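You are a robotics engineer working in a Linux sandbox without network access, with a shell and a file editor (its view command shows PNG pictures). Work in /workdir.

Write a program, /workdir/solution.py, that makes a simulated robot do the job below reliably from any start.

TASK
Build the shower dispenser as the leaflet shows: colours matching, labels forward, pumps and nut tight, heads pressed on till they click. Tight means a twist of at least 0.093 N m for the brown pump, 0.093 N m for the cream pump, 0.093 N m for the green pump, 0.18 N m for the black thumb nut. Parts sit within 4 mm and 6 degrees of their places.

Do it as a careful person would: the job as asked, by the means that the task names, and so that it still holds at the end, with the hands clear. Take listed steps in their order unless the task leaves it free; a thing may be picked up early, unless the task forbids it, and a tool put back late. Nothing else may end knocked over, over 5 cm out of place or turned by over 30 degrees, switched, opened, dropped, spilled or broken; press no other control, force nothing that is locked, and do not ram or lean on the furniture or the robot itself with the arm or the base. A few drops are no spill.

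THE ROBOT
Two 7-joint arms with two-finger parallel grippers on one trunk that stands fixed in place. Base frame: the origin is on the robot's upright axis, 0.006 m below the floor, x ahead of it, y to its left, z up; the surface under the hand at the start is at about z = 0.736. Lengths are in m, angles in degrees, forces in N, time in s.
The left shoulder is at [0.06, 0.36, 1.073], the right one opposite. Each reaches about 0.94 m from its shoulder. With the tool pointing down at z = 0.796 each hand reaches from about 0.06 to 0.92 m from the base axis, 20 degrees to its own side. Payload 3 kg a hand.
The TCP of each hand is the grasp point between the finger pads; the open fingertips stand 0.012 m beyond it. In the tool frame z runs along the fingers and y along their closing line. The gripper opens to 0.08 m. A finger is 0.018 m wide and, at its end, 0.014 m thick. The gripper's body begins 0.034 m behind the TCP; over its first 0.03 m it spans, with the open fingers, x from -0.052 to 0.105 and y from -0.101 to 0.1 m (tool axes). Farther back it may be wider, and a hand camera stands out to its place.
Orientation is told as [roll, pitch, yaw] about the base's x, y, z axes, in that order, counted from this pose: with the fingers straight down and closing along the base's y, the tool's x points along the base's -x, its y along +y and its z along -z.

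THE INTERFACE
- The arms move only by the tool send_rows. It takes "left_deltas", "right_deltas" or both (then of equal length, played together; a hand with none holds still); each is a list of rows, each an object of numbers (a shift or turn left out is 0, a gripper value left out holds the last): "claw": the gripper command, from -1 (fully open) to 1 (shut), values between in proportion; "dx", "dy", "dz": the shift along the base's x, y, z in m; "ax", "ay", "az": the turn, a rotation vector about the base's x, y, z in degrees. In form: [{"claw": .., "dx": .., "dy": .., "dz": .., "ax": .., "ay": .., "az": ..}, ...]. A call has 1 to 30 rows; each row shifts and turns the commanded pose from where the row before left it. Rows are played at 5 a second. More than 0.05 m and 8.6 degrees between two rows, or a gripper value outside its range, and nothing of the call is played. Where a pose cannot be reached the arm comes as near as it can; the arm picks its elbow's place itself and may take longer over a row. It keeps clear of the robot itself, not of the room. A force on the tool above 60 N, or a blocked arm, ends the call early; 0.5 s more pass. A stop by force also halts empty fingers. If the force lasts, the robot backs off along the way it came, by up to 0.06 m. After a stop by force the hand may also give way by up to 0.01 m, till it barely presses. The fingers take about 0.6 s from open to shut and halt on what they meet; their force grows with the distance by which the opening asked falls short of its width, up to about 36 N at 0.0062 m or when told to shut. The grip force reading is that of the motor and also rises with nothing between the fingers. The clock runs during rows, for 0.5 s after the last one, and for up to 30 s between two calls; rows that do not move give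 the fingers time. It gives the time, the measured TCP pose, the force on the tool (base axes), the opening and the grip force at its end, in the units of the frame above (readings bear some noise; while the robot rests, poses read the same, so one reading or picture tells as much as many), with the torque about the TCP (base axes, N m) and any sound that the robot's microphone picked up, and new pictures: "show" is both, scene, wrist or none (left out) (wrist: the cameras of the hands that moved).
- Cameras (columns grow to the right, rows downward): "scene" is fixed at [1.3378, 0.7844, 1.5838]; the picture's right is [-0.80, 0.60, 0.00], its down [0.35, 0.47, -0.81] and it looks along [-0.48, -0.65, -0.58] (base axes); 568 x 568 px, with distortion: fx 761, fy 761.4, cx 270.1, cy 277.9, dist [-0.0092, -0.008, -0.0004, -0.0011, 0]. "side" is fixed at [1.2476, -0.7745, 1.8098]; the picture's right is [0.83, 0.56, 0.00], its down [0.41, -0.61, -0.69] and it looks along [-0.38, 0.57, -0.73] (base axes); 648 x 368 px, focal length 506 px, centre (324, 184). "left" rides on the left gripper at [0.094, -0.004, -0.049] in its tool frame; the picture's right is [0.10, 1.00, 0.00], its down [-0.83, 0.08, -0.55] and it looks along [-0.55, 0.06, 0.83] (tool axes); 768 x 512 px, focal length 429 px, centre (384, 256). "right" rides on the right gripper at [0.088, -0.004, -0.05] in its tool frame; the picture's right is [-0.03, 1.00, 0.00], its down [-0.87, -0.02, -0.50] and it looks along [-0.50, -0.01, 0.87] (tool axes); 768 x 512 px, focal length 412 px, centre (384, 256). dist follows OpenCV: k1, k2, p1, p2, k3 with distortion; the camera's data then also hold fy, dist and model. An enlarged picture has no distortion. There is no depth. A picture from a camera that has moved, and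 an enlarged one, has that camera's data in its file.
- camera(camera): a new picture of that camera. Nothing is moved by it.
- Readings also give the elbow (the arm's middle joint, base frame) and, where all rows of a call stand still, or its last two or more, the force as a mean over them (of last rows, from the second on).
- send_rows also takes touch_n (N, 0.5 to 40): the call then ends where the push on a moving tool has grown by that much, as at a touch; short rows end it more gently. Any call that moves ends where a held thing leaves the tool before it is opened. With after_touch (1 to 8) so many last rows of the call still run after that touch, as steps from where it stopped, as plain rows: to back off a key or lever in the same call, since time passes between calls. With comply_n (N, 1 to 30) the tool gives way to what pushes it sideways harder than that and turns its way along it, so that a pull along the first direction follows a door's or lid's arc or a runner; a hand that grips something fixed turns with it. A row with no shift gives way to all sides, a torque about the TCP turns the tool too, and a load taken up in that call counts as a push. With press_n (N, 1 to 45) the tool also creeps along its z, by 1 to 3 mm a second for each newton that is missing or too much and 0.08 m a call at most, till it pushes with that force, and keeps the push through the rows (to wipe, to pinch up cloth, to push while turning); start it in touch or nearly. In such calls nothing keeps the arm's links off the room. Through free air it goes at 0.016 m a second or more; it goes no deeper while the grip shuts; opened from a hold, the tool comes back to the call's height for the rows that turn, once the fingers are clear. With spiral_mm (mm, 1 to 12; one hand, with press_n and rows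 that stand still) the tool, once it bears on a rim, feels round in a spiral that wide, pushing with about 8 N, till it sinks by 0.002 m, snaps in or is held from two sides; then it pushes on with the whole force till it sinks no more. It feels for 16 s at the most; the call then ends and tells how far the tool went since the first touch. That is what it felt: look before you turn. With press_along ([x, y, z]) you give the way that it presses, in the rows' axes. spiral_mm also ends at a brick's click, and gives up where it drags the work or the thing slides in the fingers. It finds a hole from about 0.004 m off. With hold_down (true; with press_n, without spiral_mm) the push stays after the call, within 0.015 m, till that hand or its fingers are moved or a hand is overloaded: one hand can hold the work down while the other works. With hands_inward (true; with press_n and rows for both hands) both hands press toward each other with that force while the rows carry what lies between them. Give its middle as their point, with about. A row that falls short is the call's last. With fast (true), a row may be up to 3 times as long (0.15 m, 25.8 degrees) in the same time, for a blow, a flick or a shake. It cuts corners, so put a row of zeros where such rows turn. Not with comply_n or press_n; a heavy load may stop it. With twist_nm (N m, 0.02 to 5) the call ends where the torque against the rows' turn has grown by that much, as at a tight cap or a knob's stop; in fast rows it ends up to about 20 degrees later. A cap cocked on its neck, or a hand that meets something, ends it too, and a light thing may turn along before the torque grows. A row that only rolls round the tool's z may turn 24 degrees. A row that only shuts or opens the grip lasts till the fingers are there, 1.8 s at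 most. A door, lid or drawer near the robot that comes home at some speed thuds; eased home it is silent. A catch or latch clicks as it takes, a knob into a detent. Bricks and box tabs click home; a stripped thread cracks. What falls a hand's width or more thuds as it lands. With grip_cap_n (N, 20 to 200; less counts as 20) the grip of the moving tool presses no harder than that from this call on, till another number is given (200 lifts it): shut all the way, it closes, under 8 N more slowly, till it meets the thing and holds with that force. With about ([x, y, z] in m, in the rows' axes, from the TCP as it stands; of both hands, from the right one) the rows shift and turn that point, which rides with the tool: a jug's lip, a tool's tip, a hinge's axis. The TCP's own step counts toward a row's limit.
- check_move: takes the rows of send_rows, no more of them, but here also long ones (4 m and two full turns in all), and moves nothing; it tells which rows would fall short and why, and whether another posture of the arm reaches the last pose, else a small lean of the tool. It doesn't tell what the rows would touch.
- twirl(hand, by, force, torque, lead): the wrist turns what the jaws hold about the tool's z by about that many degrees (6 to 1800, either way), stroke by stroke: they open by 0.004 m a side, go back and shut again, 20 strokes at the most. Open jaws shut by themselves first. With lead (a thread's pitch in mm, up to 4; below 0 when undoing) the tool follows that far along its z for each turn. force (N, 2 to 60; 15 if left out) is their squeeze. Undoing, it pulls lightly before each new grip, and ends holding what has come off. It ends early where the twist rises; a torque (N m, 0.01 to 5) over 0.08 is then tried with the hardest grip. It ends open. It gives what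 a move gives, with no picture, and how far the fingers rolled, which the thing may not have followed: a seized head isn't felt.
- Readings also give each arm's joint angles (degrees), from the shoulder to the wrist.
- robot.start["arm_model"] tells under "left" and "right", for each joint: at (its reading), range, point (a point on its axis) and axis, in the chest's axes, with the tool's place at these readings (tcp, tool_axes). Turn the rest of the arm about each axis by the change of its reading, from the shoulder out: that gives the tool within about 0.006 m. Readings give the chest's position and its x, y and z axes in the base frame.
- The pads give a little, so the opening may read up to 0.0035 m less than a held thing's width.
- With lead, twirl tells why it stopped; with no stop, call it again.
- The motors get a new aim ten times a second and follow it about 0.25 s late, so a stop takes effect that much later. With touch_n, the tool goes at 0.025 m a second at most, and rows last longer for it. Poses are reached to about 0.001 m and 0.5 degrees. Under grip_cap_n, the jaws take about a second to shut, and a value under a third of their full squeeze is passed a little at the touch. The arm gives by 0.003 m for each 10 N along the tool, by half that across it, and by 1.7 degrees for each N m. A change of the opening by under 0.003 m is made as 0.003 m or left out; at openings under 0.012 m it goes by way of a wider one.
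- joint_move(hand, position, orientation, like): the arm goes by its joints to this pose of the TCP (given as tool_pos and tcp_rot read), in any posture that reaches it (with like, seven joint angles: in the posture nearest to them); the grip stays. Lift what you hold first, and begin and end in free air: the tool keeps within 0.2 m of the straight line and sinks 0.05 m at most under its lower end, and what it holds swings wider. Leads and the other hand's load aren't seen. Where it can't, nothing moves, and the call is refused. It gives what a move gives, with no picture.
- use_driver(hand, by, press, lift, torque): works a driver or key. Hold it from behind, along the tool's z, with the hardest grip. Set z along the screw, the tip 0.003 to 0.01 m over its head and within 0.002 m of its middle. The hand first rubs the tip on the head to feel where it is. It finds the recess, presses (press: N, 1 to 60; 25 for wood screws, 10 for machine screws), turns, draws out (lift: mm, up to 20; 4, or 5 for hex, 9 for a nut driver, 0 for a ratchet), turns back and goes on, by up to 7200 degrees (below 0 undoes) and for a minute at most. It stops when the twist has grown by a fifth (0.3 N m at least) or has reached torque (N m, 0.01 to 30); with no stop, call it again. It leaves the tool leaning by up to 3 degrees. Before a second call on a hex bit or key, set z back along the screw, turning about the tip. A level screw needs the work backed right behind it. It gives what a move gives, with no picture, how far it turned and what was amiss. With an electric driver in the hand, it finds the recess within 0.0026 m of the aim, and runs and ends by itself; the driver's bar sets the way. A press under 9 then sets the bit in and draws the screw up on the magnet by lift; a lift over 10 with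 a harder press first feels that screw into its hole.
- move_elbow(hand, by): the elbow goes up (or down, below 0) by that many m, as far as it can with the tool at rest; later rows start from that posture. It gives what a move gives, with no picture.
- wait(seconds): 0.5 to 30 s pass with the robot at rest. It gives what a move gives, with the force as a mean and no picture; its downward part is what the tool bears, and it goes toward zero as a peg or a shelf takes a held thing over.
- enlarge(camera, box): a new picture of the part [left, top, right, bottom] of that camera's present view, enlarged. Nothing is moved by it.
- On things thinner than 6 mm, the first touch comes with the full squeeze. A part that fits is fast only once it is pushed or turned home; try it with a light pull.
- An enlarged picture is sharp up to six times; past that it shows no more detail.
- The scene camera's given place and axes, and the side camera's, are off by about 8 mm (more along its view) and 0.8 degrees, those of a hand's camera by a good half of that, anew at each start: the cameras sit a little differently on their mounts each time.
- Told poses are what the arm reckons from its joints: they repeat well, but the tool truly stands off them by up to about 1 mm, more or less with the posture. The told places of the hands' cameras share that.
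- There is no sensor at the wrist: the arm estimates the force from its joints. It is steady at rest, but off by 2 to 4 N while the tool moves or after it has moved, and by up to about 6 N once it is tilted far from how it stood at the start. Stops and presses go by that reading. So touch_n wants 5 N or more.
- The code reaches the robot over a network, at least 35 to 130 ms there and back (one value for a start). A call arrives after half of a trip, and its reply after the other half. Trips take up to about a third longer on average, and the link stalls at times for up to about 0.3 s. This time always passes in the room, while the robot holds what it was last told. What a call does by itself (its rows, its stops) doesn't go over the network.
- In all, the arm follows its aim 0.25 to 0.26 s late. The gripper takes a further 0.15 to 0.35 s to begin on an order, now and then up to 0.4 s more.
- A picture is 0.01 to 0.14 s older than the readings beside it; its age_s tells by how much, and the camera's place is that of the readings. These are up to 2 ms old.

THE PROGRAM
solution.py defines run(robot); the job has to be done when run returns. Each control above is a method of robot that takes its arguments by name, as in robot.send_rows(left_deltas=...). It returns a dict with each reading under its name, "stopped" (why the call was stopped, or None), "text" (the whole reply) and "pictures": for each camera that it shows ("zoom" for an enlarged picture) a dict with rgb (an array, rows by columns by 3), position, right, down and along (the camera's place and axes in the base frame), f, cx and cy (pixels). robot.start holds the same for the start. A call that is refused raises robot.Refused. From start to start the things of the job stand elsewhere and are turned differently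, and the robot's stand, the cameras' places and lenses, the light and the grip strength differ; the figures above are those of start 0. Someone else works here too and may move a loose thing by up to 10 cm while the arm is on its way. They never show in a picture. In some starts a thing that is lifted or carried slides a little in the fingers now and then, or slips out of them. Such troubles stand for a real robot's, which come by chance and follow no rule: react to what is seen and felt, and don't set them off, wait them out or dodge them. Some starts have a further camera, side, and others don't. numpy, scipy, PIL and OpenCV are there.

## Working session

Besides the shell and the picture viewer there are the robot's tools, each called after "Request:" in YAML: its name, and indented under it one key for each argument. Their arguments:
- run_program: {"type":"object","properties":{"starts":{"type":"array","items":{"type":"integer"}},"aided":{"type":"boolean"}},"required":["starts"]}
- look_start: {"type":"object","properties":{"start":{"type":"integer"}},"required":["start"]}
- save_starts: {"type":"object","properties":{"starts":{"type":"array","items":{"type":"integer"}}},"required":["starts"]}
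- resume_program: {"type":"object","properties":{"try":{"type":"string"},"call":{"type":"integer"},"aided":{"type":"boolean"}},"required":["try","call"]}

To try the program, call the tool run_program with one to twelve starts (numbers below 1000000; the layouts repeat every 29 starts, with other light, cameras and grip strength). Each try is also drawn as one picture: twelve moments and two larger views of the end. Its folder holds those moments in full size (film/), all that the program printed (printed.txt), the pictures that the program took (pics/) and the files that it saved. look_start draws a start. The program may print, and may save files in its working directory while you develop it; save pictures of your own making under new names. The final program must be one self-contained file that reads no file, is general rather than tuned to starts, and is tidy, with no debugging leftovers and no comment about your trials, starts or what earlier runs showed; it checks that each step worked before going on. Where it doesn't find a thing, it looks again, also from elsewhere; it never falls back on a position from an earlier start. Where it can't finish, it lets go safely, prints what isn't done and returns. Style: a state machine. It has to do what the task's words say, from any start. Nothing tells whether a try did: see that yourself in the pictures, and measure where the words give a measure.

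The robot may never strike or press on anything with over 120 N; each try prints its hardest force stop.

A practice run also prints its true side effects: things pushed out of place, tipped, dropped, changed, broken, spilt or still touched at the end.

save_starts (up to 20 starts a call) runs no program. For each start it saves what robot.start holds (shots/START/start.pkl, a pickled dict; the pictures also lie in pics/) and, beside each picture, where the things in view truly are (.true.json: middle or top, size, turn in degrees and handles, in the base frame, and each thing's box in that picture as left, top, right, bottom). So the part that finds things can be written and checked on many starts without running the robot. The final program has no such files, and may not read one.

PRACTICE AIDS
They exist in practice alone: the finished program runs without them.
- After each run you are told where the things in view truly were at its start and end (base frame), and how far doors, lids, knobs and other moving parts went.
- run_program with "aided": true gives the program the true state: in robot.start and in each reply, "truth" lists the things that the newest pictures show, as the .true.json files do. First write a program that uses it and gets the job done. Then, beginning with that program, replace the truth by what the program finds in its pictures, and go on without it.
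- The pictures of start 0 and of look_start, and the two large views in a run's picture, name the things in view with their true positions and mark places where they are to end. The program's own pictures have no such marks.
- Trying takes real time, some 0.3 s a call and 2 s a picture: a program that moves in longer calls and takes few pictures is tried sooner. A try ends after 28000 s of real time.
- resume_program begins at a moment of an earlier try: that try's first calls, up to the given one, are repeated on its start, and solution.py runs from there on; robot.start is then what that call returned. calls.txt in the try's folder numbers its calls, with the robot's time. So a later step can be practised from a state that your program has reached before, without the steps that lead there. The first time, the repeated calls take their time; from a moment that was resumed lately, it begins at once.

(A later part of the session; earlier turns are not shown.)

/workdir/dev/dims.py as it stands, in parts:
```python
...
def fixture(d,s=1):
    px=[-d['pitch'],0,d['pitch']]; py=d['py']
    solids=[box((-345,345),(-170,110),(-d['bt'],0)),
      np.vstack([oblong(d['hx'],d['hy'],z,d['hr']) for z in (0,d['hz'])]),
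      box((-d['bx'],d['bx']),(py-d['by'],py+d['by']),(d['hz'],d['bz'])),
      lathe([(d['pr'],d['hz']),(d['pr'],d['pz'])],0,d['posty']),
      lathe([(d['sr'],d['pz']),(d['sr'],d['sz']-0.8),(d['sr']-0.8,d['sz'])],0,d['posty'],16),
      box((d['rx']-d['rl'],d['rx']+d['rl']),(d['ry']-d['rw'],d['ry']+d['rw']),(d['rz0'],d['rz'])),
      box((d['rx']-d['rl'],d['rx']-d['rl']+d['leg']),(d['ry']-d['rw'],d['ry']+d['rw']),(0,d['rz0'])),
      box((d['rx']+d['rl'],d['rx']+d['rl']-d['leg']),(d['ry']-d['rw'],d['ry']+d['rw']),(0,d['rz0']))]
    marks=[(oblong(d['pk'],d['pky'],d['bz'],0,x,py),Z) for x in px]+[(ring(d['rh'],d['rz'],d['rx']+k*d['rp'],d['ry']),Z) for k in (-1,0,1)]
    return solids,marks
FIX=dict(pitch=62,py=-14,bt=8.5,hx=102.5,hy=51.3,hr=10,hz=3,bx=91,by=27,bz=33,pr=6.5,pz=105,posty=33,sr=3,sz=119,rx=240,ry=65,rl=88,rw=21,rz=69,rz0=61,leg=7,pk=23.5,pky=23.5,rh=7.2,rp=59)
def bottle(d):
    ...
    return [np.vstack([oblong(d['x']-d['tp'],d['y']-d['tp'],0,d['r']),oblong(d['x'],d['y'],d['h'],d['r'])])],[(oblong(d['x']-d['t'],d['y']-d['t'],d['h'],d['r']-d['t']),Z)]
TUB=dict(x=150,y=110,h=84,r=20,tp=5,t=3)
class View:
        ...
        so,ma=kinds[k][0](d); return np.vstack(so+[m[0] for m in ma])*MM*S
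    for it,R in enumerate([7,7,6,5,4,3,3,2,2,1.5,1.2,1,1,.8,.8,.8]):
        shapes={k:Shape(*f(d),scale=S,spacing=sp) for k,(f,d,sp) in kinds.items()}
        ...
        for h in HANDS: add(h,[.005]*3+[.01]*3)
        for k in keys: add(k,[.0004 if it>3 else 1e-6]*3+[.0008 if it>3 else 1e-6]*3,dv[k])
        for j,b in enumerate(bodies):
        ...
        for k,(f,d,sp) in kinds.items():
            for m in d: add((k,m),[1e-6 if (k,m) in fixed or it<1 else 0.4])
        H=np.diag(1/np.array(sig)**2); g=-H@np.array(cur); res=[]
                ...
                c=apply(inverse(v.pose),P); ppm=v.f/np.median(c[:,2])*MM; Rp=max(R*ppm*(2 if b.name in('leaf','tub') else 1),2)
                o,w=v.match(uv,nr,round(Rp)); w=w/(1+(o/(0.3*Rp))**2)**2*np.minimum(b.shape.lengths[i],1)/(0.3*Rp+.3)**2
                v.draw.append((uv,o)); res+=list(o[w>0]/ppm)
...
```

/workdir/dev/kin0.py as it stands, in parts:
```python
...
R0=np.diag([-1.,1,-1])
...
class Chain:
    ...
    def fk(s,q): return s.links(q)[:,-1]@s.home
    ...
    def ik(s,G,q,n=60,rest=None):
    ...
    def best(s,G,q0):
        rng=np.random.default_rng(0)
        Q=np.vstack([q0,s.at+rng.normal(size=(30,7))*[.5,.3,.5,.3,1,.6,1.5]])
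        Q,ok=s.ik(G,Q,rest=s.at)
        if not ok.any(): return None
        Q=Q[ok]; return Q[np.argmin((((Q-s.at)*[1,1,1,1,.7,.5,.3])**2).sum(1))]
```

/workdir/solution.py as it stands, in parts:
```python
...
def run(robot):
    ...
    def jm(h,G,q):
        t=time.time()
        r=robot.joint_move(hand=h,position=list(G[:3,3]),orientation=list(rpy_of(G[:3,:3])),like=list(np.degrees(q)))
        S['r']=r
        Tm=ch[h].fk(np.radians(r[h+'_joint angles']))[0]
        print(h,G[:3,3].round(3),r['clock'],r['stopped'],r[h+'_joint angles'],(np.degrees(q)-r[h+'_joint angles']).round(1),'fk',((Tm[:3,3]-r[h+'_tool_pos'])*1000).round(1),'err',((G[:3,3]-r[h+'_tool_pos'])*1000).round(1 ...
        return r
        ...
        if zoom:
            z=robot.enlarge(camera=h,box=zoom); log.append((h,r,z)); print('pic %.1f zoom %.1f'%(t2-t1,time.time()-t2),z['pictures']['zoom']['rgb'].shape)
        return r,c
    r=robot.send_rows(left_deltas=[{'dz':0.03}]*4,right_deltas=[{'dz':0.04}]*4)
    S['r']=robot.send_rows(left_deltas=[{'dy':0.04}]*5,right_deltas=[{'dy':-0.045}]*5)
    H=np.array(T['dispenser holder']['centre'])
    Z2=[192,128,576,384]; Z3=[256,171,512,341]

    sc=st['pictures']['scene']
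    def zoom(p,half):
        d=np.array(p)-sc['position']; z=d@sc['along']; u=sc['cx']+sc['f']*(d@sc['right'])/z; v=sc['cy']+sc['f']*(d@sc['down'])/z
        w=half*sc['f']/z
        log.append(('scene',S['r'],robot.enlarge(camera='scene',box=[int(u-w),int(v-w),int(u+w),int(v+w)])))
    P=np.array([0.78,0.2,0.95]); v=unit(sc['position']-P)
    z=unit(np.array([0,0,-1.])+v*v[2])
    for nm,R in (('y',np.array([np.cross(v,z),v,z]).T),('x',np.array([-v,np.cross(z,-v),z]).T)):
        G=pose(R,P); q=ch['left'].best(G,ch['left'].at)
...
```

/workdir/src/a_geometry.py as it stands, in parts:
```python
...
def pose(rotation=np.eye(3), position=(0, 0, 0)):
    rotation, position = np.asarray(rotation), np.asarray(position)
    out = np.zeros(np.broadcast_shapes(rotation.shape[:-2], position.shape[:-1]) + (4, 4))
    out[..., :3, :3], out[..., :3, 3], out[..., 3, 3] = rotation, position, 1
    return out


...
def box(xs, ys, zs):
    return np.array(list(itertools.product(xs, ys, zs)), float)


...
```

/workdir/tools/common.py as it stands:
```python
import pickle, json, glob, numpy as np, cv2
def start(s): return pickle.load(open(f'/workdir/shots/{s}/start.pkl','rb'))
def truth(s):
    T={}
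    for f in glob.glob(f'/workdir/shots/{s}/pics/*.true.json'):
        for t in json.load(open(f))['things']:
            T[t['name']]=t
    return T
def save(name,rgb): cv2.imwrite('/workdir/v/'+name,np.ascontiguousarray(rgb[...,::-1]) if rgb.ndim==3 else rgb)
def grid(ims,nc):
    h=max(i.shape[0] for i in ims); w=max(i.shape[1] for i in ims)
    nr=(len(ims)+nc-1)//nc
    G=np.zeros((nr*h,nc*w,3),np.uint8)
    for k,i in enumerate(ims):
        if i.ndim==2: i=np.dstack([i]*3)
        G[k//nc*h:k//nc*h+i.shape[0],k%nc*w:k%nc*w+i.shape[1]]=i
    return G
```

View /workdir/v/a.png

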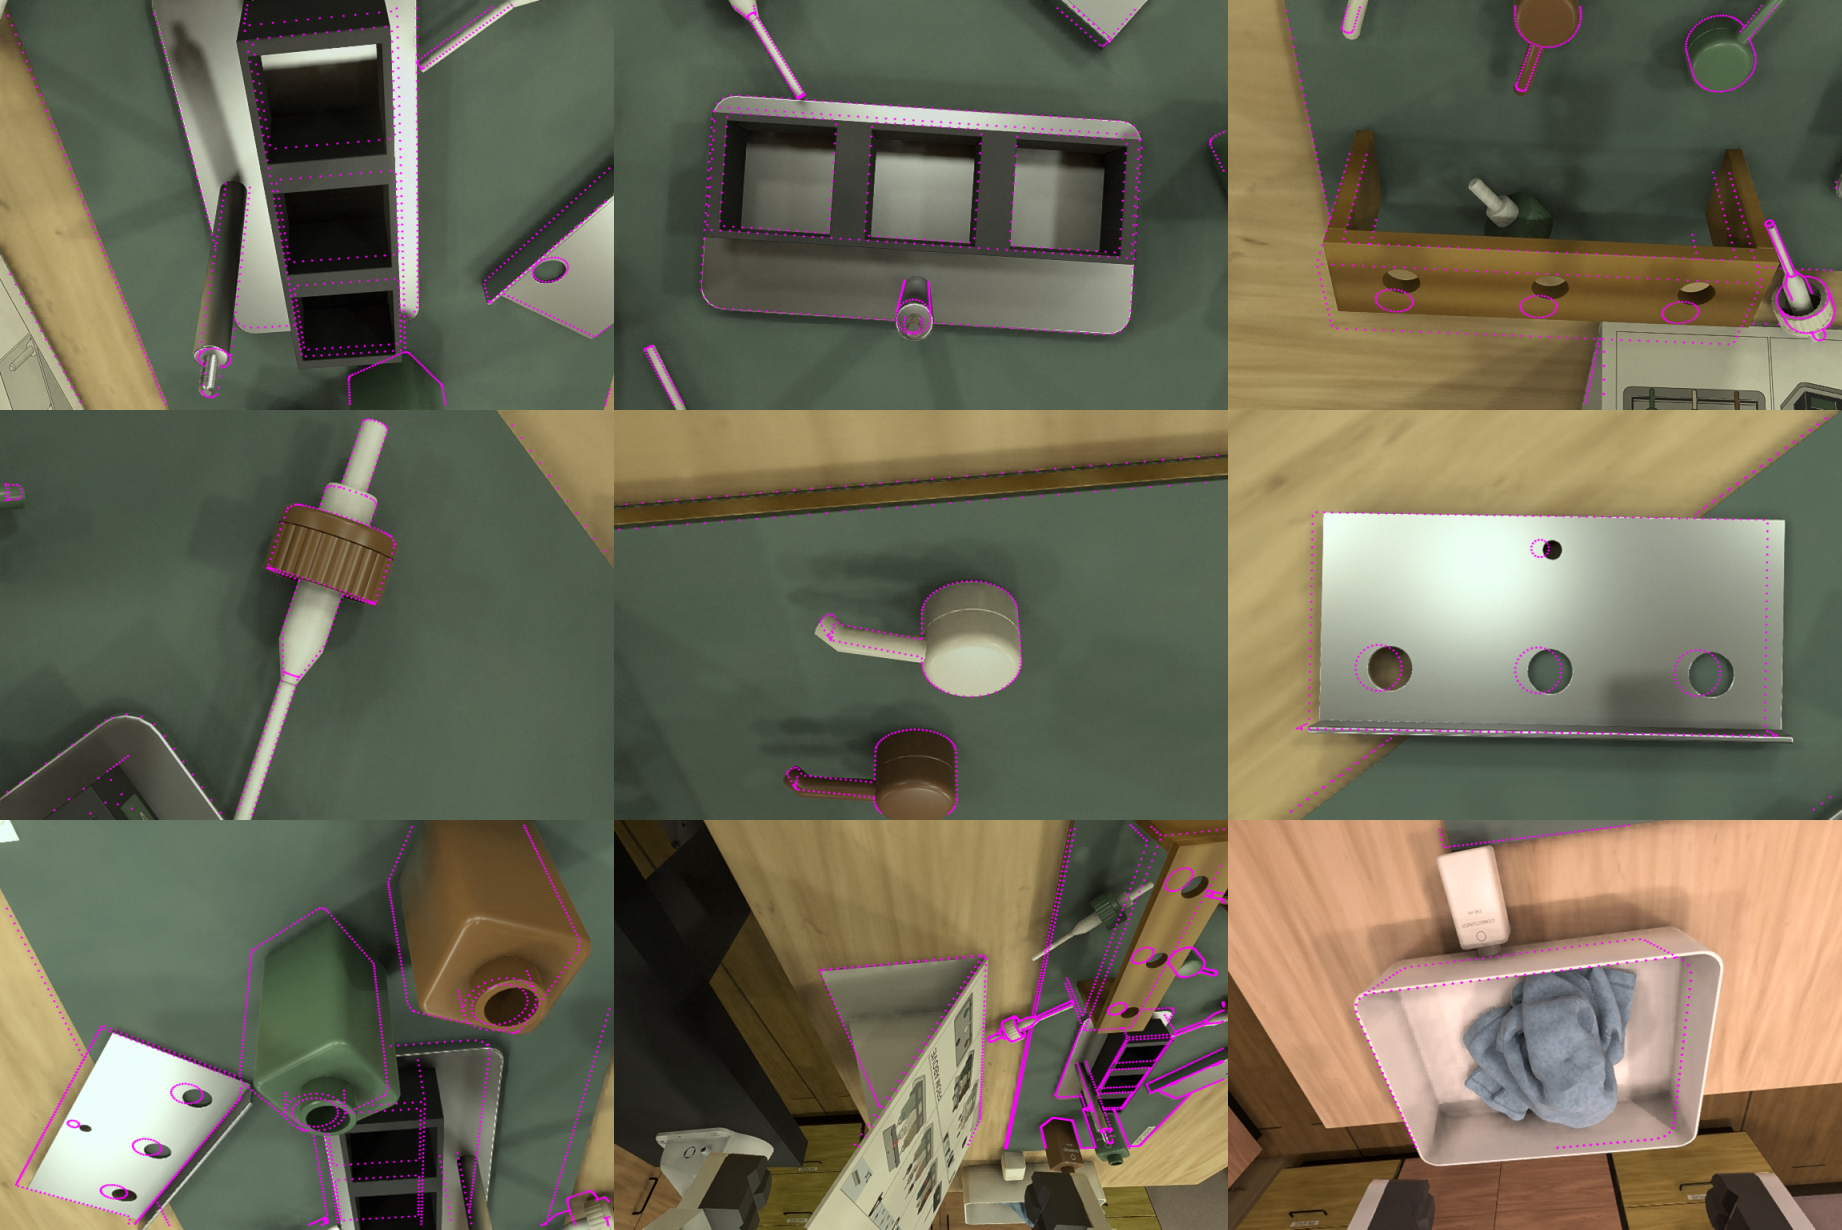

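```bash
cd /workdir && sed -i 's/ry=65/ry=54/; s/bz=33/bz=37/; s/x=150,y=110/x=160,y=115/; s/enumerate(\[7,7,6,5,4,3,3,2,2,1.5,1.2,1,1,.8,.8,.8\])/enumerate([10]*6+[7]*6+[5]*5+[4]*3+[3]*4+[2]*4+[1.5]*3+[1]*4+[.8]*4)/; s/(1+(o\/(0.3\*Rp))\*\*2)\*\*2/(1+(o\/(0.4*Rp))**2)/; s/it>3 else/it>16 else/g; s/or it<1 else 0.4/or it<(5 if k in("leaf","tub") or m in ("ry","rx","rz","bz") else 22) else 1.0/' dev/dims.py && export OPENBLAS_NUM_THREADS=1 && time python3 dev/dims.py
```

```text
0 3.298; 1 2.482; 2 1.714; 3 1.318; 4 1.102; 5 0.955; 6 0.645; 7 0.564; 8 0.549; 9 0.543; 10 0.539; 11 0.538; 12 0.512; 13 0.495; 14 0.487; 15 0.482; 16 0.479; 17 0.46; 18 0.408; 19 0.405; 20 0.395; 21 0.384; 22 0.38; 23 0.26; 24 0.236; 25 0.224; 26 0.217; 27 0.214; 28 0.209; 29 0.206; 30 0.205; 31 0.201; 32 0.199; 33 0.198; 34 0.197; 35 0.196; 36 0.194; 37 0.194; 38 0.193; 
fix {'pitch': 61.61, 'py': -12.9, 'bt': 8.74, 'hx': 102.33, 'hy': 50.88, 'hr': 10.55, 'hz': 6.19, 'bx': 91.32, 'by': 28.04, 'bz': 41.68, 'pr': 6.38, 'pz': 103.78, 'posty': 35.38, 'sr': 2.56, 'sz': 119.16, 'rx': 236.96, 'ry': 49.26, 'rl': 87.43, 'rw': 21.37, 'rz': 68.77, 'rz0': 61.78, 'leg': 7.03, 'pk': 23.29, 'pky': 24.89, 'rh': 7.52, 'rp': 59.66}
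bottle {'h': 79.78, 'w': 22.36, 'r': 6.76, 'e': 3.61, 'b': 2.5, 'nr': 10.74, 'top': 91.35, 'bore': 8.21}
pump {'cr': 14.77, 'ch': 16.8, 'br': 6.52, 'bh': 24.99, 'sr': 3.13, 'sh': 42.65, 'dr': 5.61, 'd1': 14.66, 'd2': 24.08, 'tr': 1.88, 'd3': 65.41}
head {'r': 11.95, 'h': 18.42, 'e': 2.27, 'z0': 14.08, 'y1': 32.91, 'z1': 13.91, 'nr': 3.1, 'nr2': 3.15, 'y2': 36.38, 'z2': 10.28}
nut {'r': 11.72, 'h': 15.0, 'hole': 2.8}
plate {'t': 2.0, 'l': 88.76, 'f': 23.06, 'lt': 1.96, 'b': 59.72, 'h': 14.76, 'hr': 8.51, 'pitch': 61.67, 'sr': 3.61, 'sy': 46.75}
leaf {'w': 194.76, 'f': 85.58, 'z0': 2.0, 'ty': 47.85, 'h': 250.99, 'b': 92.43}
tub {'x': 155.68, 'y': 113.86, 'h': 88.9, 'r': 14.5, 'tp': -0.04, 't': 0.0}
left [-0.93 -1.3  -3.54  0.57  0.29 -0.08]
right [-3.03 -1.12  1.38  0.35 -0.88  0.48]
l [-0.45  0.09  0.14  0.01 -0.    0.01]
l [-0.2  -0.43  0.05  0.01  0.05 -0.03]
l [-0.33  0.06  0.19 -0.03  0.    0.02]
l [-0.37  0.1   0.19  0.01  0.04  0.03]
r [-0.47 -0.04  0.11 -0.04 -0.05 -0.02]
r [-0.1  -0.47 -0.06  0.02 -0.05  0.03]
r [-0.47  0.49  0.71 -0.03  0.04 -0.02]
r [ 0.79  0.11 -0.48 -0.02  0.01  0.01]
r [ 0.28  0.13 -0.01 -0.07  0.03  0.05]
r [ 0.08 -0.21 -0.48 -0.04 -0.02  0.  ]
r [ 0.21 -0.36 -0.18 -0.01  0.01  0.  ]
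l [ 0.    0.39  0.   -0.02  0.02 -0.03]
l [-0.03 -0.2  -0.28  0.01 -0.   -0.02]
l [ 0.28  0.09  0.12  0.    0.07 -0.02]
l [-0.17  0.77  0.08 -0.11 -0.   -0.05]
l [-0.39 -0.09 -0.21 -0.05  0.01 -0.05]
l [ 0.33  0.23 -0.19 -0.03  0.05  0.04]
l [ 0.15 -0.09 -0.13  0.01 -0.04  0.  ]
l [-0.15  0.26  0.    0.    0.01 -0.01]
l [ 0.16 -0.16 -0.09  0.02  0.03 -0.  ]
l [-0.13  0.19  0.22  0.02  0.03  0.04]
r [ 0.35 -0.15  0.36  0.01 -0.01 -0.02]
r [ 0.01  0.21 -0.21 -0.03  0.02  0.04]
r [ 0.22 -0.55 -0.07 -0.04  0.   -0.05]
r [ 0.43 -0.1   0.17 -0.04  0.04 -0.04]
r [-0.03 -0.27  0.05 -0.04 -0.   -0.03]
fix [ 0.739  -0.0251  0.8003] 0.7449 96.5 0.0
bottle [ 0.7057 -0.244   0.7908] 0.7449 163.9 0.0
bottle [ 0.7628 -0.187   0.7908] 0.7449 -144.5 0.0
nut [0.8796 0.1558 0.7437] 0.7361 -163.1 0.0
plate [ 0.8852 -0.0467  0.7523] 0.7449 -121.7 0.0
head [0.7096 0.2218 0.7542] 0.7449 -95.9 0.0
head [0.7236 0.2873 0.7542] 0.7449 -101.9 0.0
head [0.7273 0.1457 0.7542] 0.7449 70.8 0.0
leaf [ 0.4512 -0.0576  0.8622] 0.7361 96.4 0.0
pump [0.7944 0.0724 0.7601] 0.7601 131.5 90.2
pump [0.5813 0.0551 0.7517] 0.7516 -53.3 90.2
tub [ 0.7203 -0.5868  0.7808] 0.7361 -173.4 0.0
real	0m49.377s
user	0m46.967s
sys	0m1.237s
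```

View /workdir/v/a.png

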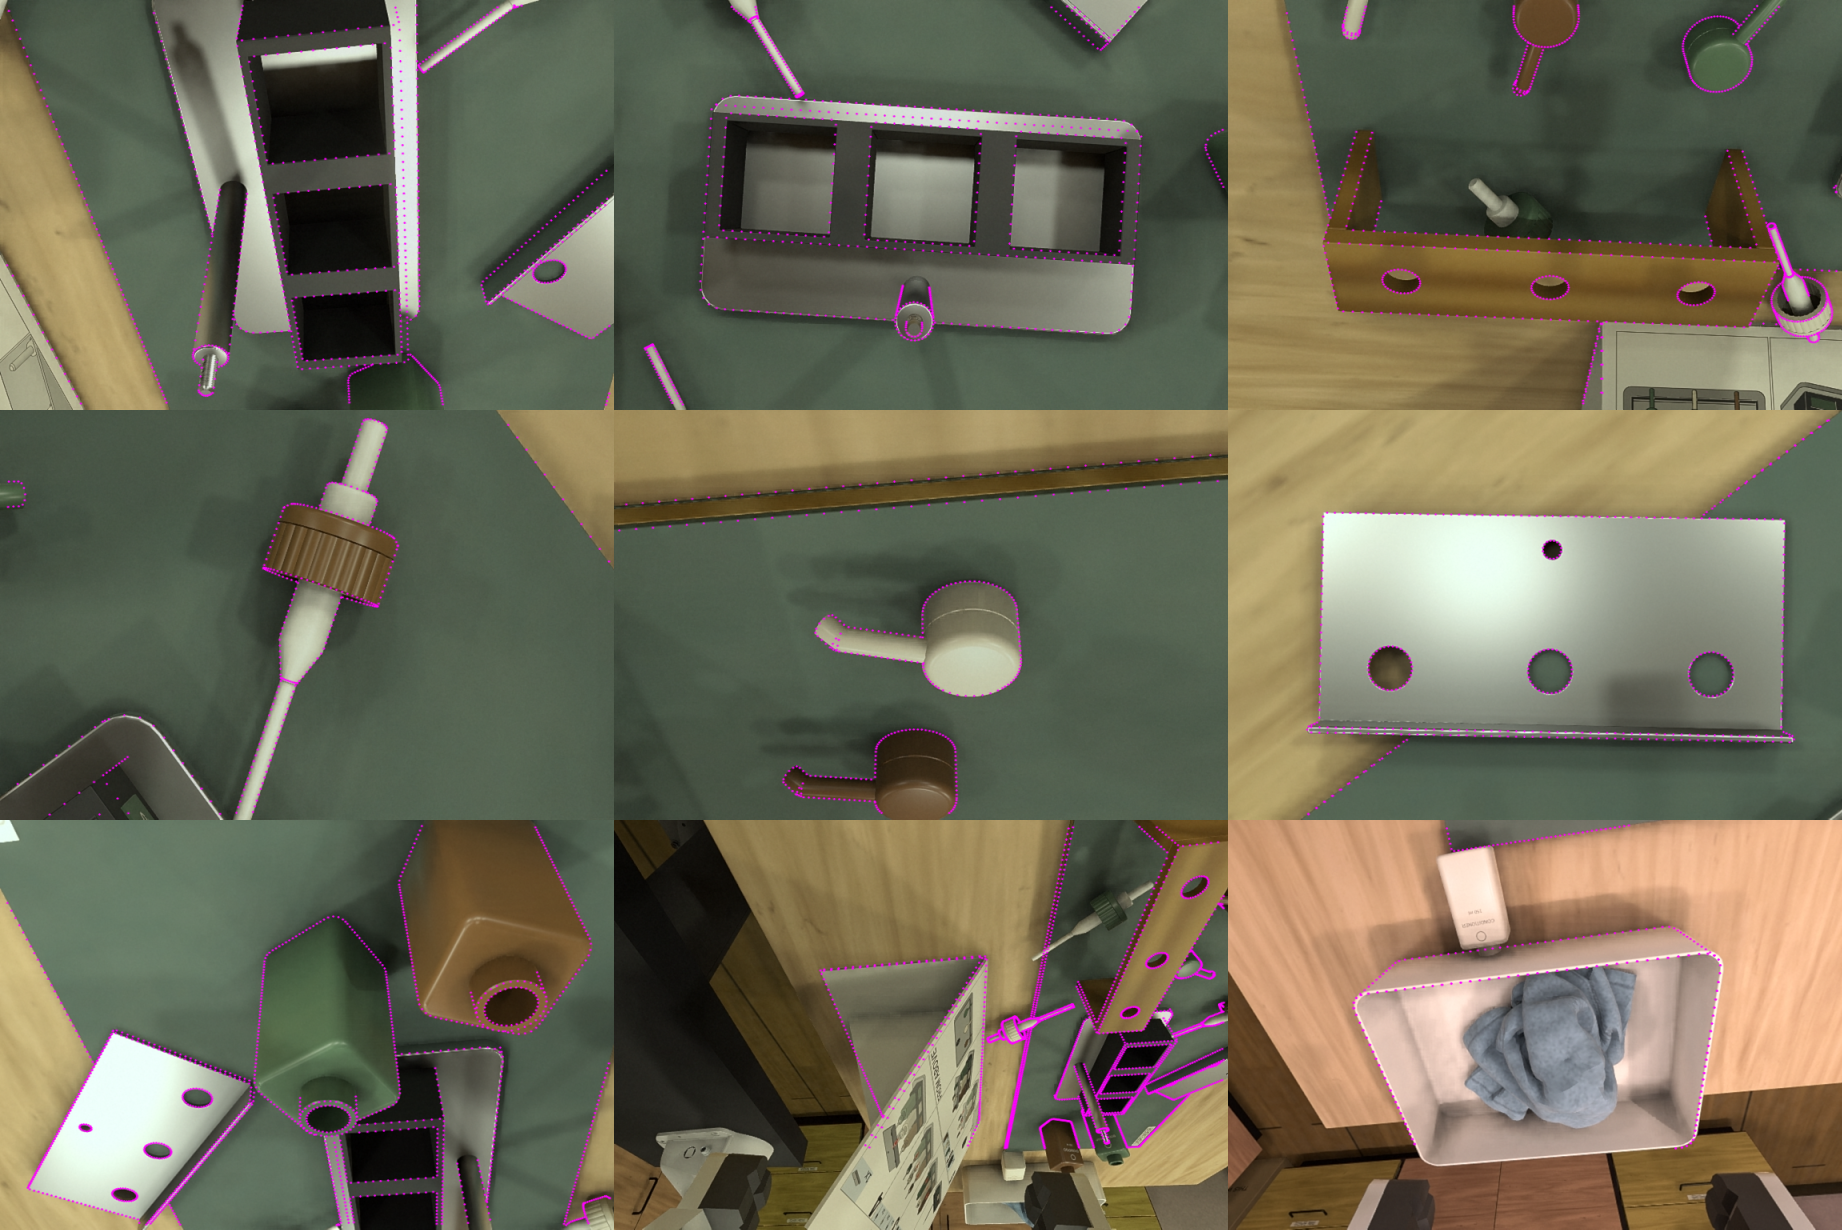

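```bash
cd /workdir && python3 - <<'EOF'
s=open('dev/dims.py').read()
s=s.replace("S=1.004","S=0.997").replace("box((-345,345),(-170,110),(-d['bt'],0))","box((-347.5,347.5),(-d['bf'],d['bb']),(-d['bt'],0))")
s=s.replace("py=-14,bt=8.5","bf=171,bb=111,py=-11.5,bt=8.7").replace("hz=3,bx=91,by=27,bz=37","hz=6,bx=92,by=29.5,bz=42").replace("posty=33","posty=35.5").replace("ry=54","ry=49.6").replace("rx=240","rx=238.6")
open('dev/dims.py','w').write(s)
EOF
export OPENBLAS_NUM_THREADS=1 && python3 dev/dims.py | grep -v '^[lr] ' | head -12 | tail -11
python3 - <<'EOF'
s=open('/workdir/solution.py').read()
a=s.index("    sc=st['pictures']['scene']")
s=s[:a]+'''
    def rows(h,n,**k):
        t=time.time()
        r=robot.send_rows(**{h+'_deltas':[k]*n}); S['r']=r
        log.append((h,n,k,r))
        print(h,n,k,r['clock'],r['stopped'],r[h+'_tool_pos'],r[h+'_tcp_rot'],r[h+'_joint angles'],r[h+'_ft_force'],'%.1f'%(time.time()-t))
    for h,sg in (('left',1),('right',-1)):
      for q3 in (0,0.9):
        G=pose(R0,[0.6,sg*0.5,1.1]); q0=ch[h].at.copy(); q0[2]=q3; q0[1]=0.3; q0[0]=-q3
        q,ok=ch[h].ik(G,q0); r=jm(h,G,q[0]); log.append((h,0,{},r))
        rows(h,5); rows(h,5,dz=-0.01); rows(h,20,dz=-0.002); rows(h,5,dx=0.03); rows(h,6,ax=8); rows(h,6,az=8); rows(h,6,az=-8);rows(h,10,ax=-8); rows(h,4,ax=8); rows(h,6,ay=-8); rows(h,4,dx=-0.04)
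      jm(h,G,ch[h].best(G,ch[h].at))
    print(robot.check_move(left_deltas=[{'dx':0.1},{'dx':0.4}])['text'])
    pickle.dump(log,open('log.pkl','wb'))
'''
open('/workdir/solution.py','w').write(s)
EOF
```

```text
fix {'pitch': 62.01, 'bf': 170.85, 'bb': 110.45, 'py': -11.4, 'bt': 8.77, 'hx': 103.03, 'hy': 51.18, 'hr': 10.62, 'hz': 6.1, 'bx': 91.89, 'by': 26.61, 'bz': 41.78, 'pr': 6.42, 'pz': 104.21, 'posty': 35.61, 'sr': 2.58, 'sz': 119.69, 'rx': 238.61, 'ry': 49.59, 'rl': 88.06, 'rw': 21.49, 'rz': 69.1, 'rz0': 62.09, 'leg': 7.08, 'pk': 23.44, 'pky': 23.48, 'rh': 7.57, 'rp': 60.08}
bottle {'h': 80.12, 'w': 22.48, 'r': 6.77, 'e': 3.64, 'b': 2.33, 'nr': 10.81, 'top': 91.73, 'bore': 8.27}
pump {'cr': 14.86, 'ch': 16.87, 'br': 6.56, 'bh': 25.11, 'sr': 3.15, 'sh': 42.88, 'dr': 5.65, 'd1': 14.74, 'd2': 24.24, 'tr': 1.9, 'd3': 65.82}
head {'r': 12.07, 'h': 18.56, 'e': 2.65, 'z0': 14.03, 'y1': 33.1, 'z1': 13.85, 'nr': 3.14, 'nr2': 3.18, 'y2': 36.6, 'z2': 10.2}
nut {'r': 11.8, 'h': 14.96, 'hole': 2.81}
plate {'t': 2.0, 'l': 89.27, 'f': 23.19, 'lt': 1.98, 'b': 60.05, 'h': 14.78, 'hr': 8.55, 'pitch': 62.02, 'sr': 3.63, 'sy': 46.99}
leaf {'w': 196.17, 'f': 85.99, 'z0': 2.0, 'ty': 47.84, 'h': 251.0, 'b': 92.84}
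tub {'x': 156.6, 'y': 114.52, 'h': 89.3, 'r': 14.32, 'tp': 0.01, 't': 0.0}
left [-0.86 -1.2  -3.42  0.57  0.27 -0.06]
right [-2.97 -1.23  1.56  0.31 -0.88  0.48]
fix [ 0.739  -0.0252  0.8005] 0.7452 96.4 0.0
```

Request:
run_program:
  starts: [0]
  aided: true

```text
start 0: the program ran to its end; ended at 115 s after 53 calls; force stops 0; side effects: none; picture: runs/007_start0/film.png
truly, at the start (base frame, m): brown dispenser bottle middle [0.706, -0.244, 0.791], turned 164.0 degrees; cream dispenser bottle middle [0.661, -0.431, 0.759], turned -171.0 degrees; green dispenser bottle middle [0.763, -0.188, 0.791], turned -144.0 degrees; lock plate middle [0.885, -0.047, 0.753], turned -122.0 degrees; brown pump middle [0.794, 0.072, 0.76], turned -75.0 degrees; cream pump middle [0.581, 0.054, 0.751], turned 37.0 degrees; green pump middle [0.597, 0.198, 0.76], turned -72.0 degrees; black thumb nut middle [0.88, 0.155, 0.744], turned -157.0 degrees; brown pump head middle [0.71, 0.221, 0.754], turned -96.0 degrees; cream pump head middle [0.724, 0.287, 0.754], turned -102.0 degrees; green pump head middle [0.727, 0.145, 0.754], turned 70.0 degrees; shower dispenser leaflet middle [0.452, -0.058, 0.86], turned 96.0 degrees; dispenser holder middle [0.709, -0.029, 0.805], turned 96.0 degrees; dispenser work board middle [0.739, -0.026, 0.775], turned 96.0 degrees
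truly, at the end (base frame, m): brown dispenser bottle middle [0.706, -0.244, 0.791], turned 164.0 degrees; cream dispenser bottle middle [0.661, -0.431, 0.759], turned -171.0 degrees; green dispenser bottle middle [0.763, -0.188, 0.791], turned -144.0 degrees; lock plate middle [0.885, -0.047, 0.753], turned -122.0 degrees; brown pump middle [0.794, 0.072, 0.76], turned -75.0 degrees; cream pump middle [0.581, 0.054, 0.751], turned 37.0 degrees; green pump middle [0.597, 0.198, 0.76], turned -72.0 degrees; black thumb nut middle [0.88, 0.155, 0.744], turned -157.0 degrees; brown pump head middle [0.71, 0.221, 0.754], turned -96.0 degrees; cream pump head middle [0.724, 0.287, 0.754], turned -102.0 degrees; green pump head middle [0.727, 0.145, 0.754], turned 70.0 degrees; blue pyjama top middle [0.732, -0.589, 0.772], its own corners (two of the hem, then the upper outer ends) [[0.718, -0.511, 0.742], [0.734, -0.582, 0.742], [0.64, -0.649, 0.742], [0.802, -0.526, 0.742]], the middle of its top edge [0.718, -0.676, 0.746], 21% lying open; pyjama basket middle [0.722, -0.587, 0.78], turned -173.0 degrees
36.5] [-1.0, 0.5, 0.0] 1.7
right 4 {'ax': 8} 75.7 None [0.7494, -0.5002, 1.0101] [4.5, -22.5, -21.9] [1.3, 21.4, -13.6, 107.3, 10.1, 29.2, 2.8] [0.3, 0.8, 0.2] 0.7
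right 6 {'ay': -8} 78.8 None [0.7494, -0.5006, 1.0102] [42.4, -63.4, -49.9] [44.7, 35.8, -60.3, 113.6, 152.1, 32.4, -109.5] [-2.2, 2.0, -0.6] 1.7
right 4 {'dx': -0.04} 80.2 None [0.5895, -0.5003, 1.0094] [42.5, -63.2, -50.1] [88.3, 15.5, -103.4, 143.9, 153.8, 36.7, -128.7] [0.7, 0.9, -0.2] 1.1
right [ 0.6 -0.5  1.1] 85.3 None [-42.4, 0.6, 28.0, 113.4, -0.5, 66.0, -14.2] [-25.    0.3  25.1   0.1  -0.3  -0.1   0.3] fk [-0.  -0.7  0.8] err [-0.2 -0.5 -0.3] move 2.9
right 5 {} 86.8 None [0.6002, -0.4996, 1.1002] [-0.1, 0.1, 0.1] [-42.4, 0.7, 28.0, 113.4, -0.4, 66.1, -14.2] [-0.1, 1.0, -0.4] 1.0
right 5 {'dz': -0.01} 88.4 None [0.6, -0.4999, 1.0501] [-0.1, 0.1, 0.1] [-41.6, 3.3, 27.5, 118.1, -1.9, 59.1, -13.3] [-0.8, -0.4, 2.6] 0.8
right 20 {'dz': -0.002} 92.9 None [0.6001, -0.4995, 1.0104] [-0.1, 0.1, 0.1] [-41.0, 6.2, 27.0, 121.0, -3.6, 53.6, -12.0] [-0.4, -0.5, 3.1] 2.3
right 5 {'dx': 0.03} 95.2 None [0.7496, -0.5002, 1.0104] [-0.1, 0.1, 0.1] [-29.9, 32.9, 23.9, 83.5, -14.0, 66.6, -3.9] [-0.3, 0.2, -0.4] 1.4
right 6 {'ax': 8} 97.0 None [0.7493, -0.5, 1.0116] [47.9, -0.1, 0.0] [-46.6, 49.8, 38.2, 68.4, 17.6, 84.1, -20.1] [0.2, 0.3, 1.4] 1.0
right 6 {'az': 8} 98.2 None [0.7488, -0.4997, 1.0102] [47.9, 0.0, 17.5] [-32.4, 70.1, 37.3, 26.1, 7.3, 113.8, -25.7] [1.3, -1.0, 0.9] 0.8
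right 6 {'az': -8} 100.9 None [0.7492, -0.4993, 1.0092] [48.2, 0.2, -30.4] [-56.1, 35.9, 43.5, 96.7, 31.1, 50.5, -9.0] [0.7, 0.2, 1.6] 1.8
right 10 {'ax': -8} 103.5 None [0.7487, -0.4997, 1.0097] [-30.4, -30.1, -5.9] [-7.0, 21.3, -1.3, 106.9, -57.2, 35.0, 49.9] [-2.3, 0.5, 0.2] 1.5
right 4 {'ax': 8} 104.9 None [0.7494, -0.4994, 1.0099] [4.3, -22.2, -21.5] [-29.2, 22.0, 18.9, 107.0, -12.0, 29.9, 17.0] [-0.4, 0.2, 0.7] 1.1
right 6 {'ay': -8} 108.8 None [0.7492, -0.4996, 1.0098] [41.2, -63.4, -48.5] [45.1, 36.1, -60.6, 113.7, 151.4, 32.3, -109.1] [-1.0, 1.9, -0.1] 2.3
right 4 {'dx': -0.04} 110.4 None [0.5893, -0.4997, 1.0092] [41.2, -63.3, -48.4] [88.1, 15.5, -103.2, 143.8, 153.1, 36.6, -128.7] [0.3, 0.0, -0.1] 0.9
right [ 0.6 -0.5  1.1] 114.8 None [10.0, 0.7, -24.7, 113.4, 0.3, 66.1, -14.7] [-13.8  -0.1  13.9   0.1  -0.2  -0.2   0.1] fk [-0.3 -0.3 -0.5] err [-0.1  0.4 -0.4] move 2.8
left hand would fall short: row 2 (row 2: the arm is stretched; short by 0.285 m and 0.0 degrees; no clear posture reaches the last pose from here)
```

```bash
cd /workdir && python3 - <<'EOF'
import sys; sys.path[:0]=['tools','dev']
from common import *
from kin0 import *
st=start(0); ch={h:Chain(st['arm_model'][h],np.array(st['chest position'])) for h in ('left','right')}
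L=pickle.load(open('runs/007_start0/log.pkl','rb'))
for (h0,_,_,r0),(h,n,k,r) in zip(L,L[1:]):
    if n==0: continue
    q=np.radians(r0[h+'_joint angles']); A=ch[h].fk(q)[0]; B=ch[h].fk(np.radians(r[h+'_joint angles']))[0]
    rv=Rot.from_matrix(B[:3,:3]@A[:3,:3].T).as_rotvec()
    for t in np.linspace(0,1,20)[1:]:
        q,ok=ch[h].ik(pose(Rot.from_rotvec(rv*t).as_matrix()@A[:3,:3],A[:3,3]*(1-t)+B[:3,3]*t),q,n=5)
    print(h[0],k,r[h+'_joint angles'],(np.degrees(q[0])-r[h+'_joint angles']).round(0).astype(int))
EOF
```

```text
l {} [-4.3, 0.5, -10.3, 113.6, 0.1, 65.9, -14.6] [0 0 0 0 0 0 0]
l {'dz': -0.01} [-4.4, 2.9, -10.3, 118.3, 0.6, 58.9, -14.9] [0 0 0 0 0 0 0]
l {'dz': -0.002} [-4.5, 5.6, -10.2, 121.0, 1.2, 53.5, -15.3] [0 0 0 0 0 0 0]
l {'dx': 0.03} [-7.7, 31.0, -4.8, 83.6, 2.7, 65.7, -12.9] [ 3  0 -4  0  2  0 -1]
l {'ax': 8} [15.5, 33.1, -21.0, 90.0, -41.7, 63.5, 18.7] [0 0 0 0 0 0 0]
l {'az': 8} [7.0, 65.5, -23.0, 31.4, -19.7, 112.0, 29.0] [ 0 -1  1  2 -1 -1  0]
l {'az': -8} [16.3, 29.8, -22.3, 95.8, -45.2, 55.8, 16.1] [0 0 0 0 0 0 0]
l {'ax': -8} [-23.2, 34.1, 5.1, 81.0, 30.8, 72.9, -33.8] [0 0 0 0 0 0 0]
l {'ax': 8} [-8.3, 27.4, -4.3, 90.7, 4.1, 56.7, -19.0] [0 0 0 0 0 0 0]
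l {'ay': -8} [-55.3, 32.6, 54.4, 118.6, 39.4, -17.0, -67.4] [ 0  0  0  0 -1  0  1]
l {'dx': -0.04} [-100.3, 35.9, 92.7, 150.1, 34.0, -28.3, -69.0] [ 0 -2 -1  1 -5  1  5]
l {} [-68.1, 0.8, 53.8, 113.6, -0.7, 65.7, -14.2] [0 0 0 0 0 0 0]
l {'dz': -0.01} [-66.5, 4.6, 52.9, 118.3, -4.3, 58.8, -11.7] [-1  0  1  0  0  0  0]
l {'dz': -0.002} [-64.7, 8.7, 51.4, 121.0, -8.4, 53.7, -8.8] [-1  0  1  0  0  0  0]
l {'dx': 0.03} [-41.9, 37.8, 40.9, 82.6, -25.4, 69.3, 2.0] [-1  1  1  0 -1  0  1]
l {'ax': 8} [-20.2, 34.3, 25.4, 87.8, -64.9, 77.4, 27.2] [0 0 0 0 0 0 0]
l {'az': 8} [-3.7, 66.7, 14.5, 27.1, -51.6, 118.0, 33.7] [-2 -2  3  3 -2  0  2]
l {'az': -8} [-19.1, 30.1, 21.6, 93.9, -65.6, 68.6, 23.9] [-1  0  2  0 -1  1  0]
l {'ax': -8} [-54.9, 44.6, 49.8, 82.5, 0.3, 67.2, -18.0] [ 1 -1 -2  0  1  0 -1]
l {'ax': 8} [-42.5, 32.6, 37.9, 90.6, -21.2, 58.3, -4.9] [-1  0  1  0 -1  0  0]
l {'ay': -8} [-41.6, 26.4, 26.0, 120.7, -26.6, -17.2, 0.4] [-1  0  1  0  2  0 -2]
l {'dx': -0.04} [-58.3, 7.5, 30.5, 148.8, -41.3, -31.3, 11.0] [-2  0  2  0  0  4  0]
r {} [-2.8, 0.6, -11.8, 113.5, 0.1, 66.0, -14.7] [0 0 0 0 0 0 0]
r {'dz': -0.01} [-2.9, 3.0, -11.8, 118.2, 0.7, 59.0, -15.1] [0 0 0 0 0 0 0]
r {'dz': -0.002} [-3.1, 5.7, -11.7, 121.0, 1.4, 53.5, -15.5] [0 0 0 0 0 0 0]
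r {'dx': 0.03} [-8.5, 30.9, -3.8, 83.7, 2.1, 65.6, -12.6] [ 5  0 -6  0  3  0 -2]
r {'ax': 8} [-29.2, 44.7, 9.7, 66.6, 36.9, 89.7, -28.5] [0 0 0 0 0 0 0]
r {'az': 8} [-26.4, 66.4, 12.1, 27.9, 28.8, 114.2, -30.3] [ 0 -2  0  3  0 -1 -1]
r {'az': -8} [-22.1, 28.5, 1.2, 94.6, 55.4, 61.6, -20.2] [-6  0  7  0 -3 -2  1]
r {'ax': -8} [29.9, 27.1, -42.8, 109.6, -32.6, 24.5, 36.5] [0 0 0 0 0 0 0]
r {'ax': 8} [1.3, 21.4, -13.6, 107.3, 10.1, 29.2, 2.8] [0 0 0 0 0 0 0]
r {'ay': -8} [44.7, 35.8, -60.3, 113.6, 152.1, 32.4, -109.5] [-103    8  115   10 -146  -60   89]
r {'dx': -0.04} [88.3, 15.5, -103.4, 143.9, 153.8, 36.7, -128.7] [ 1 -1 -1  0  0 -1 -2]
r {} [-42.4, 0.7, 28.0, 113.4, -0.4, 66.1, -14.2] [0 0 0 0 0 0 0]
r {'dz': -0.01} [-41.6, 3.3, 27.5, 118.1, -1.9, 59.1, -13.3] [-1  0  1  0  0  0  0]
r {'dz': -0.002} [-41.0, 6.2, 27.0, 121.0, -3.6, 53.6, -12.0] [0 0 0 0 0 0 0]
r {'dx': 0.03} [-29.9, 32.9, 23.9, 83.5, -14.0, 66.6, -3.9] [-1  0  1  0 -1  0  0]
r {'ax': 8} [-46.6, 49.8, 38.2, 68.4, 17.6, 84.1, -20.1] [ 1  0 -1  0  1  0  0]
r {'az': 8} [-32.4, 70.1, 37.3, 26.1, 7.3, 113.8, -25.7] [-2 -3  0  6  1 -3 -1]
r {'az': -8} [-56.1, 35.9, 43.5, 96.7, 31.1, 50.5, -9.0] [ 44  57 -23 -85   4  89  42]
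r {'ax': -8} [-7.0, 21.3, -1.3, 106.9, -57.2, 35.0, 49.9] [-1  0  1  0 -1  0  0]
r {'ax': 8} [-29.2, 22.0, 18.9, 107.0, -12.0, 29.9, 17.0] [ 1  0 -1  0  1  0 -1]
r {'ay': -8} [45.1, 36.1, -60.6, 113.7, 151.4, 32.3, -109.1] [ -77   -5   79   10 -162  -60  122]
r {'dx': -0.04} [88.1, 15.5, -103.2, 143.8, 153.1, 36.6, -128.7] [ 1 -1 -1  0  0  0 -1]
```

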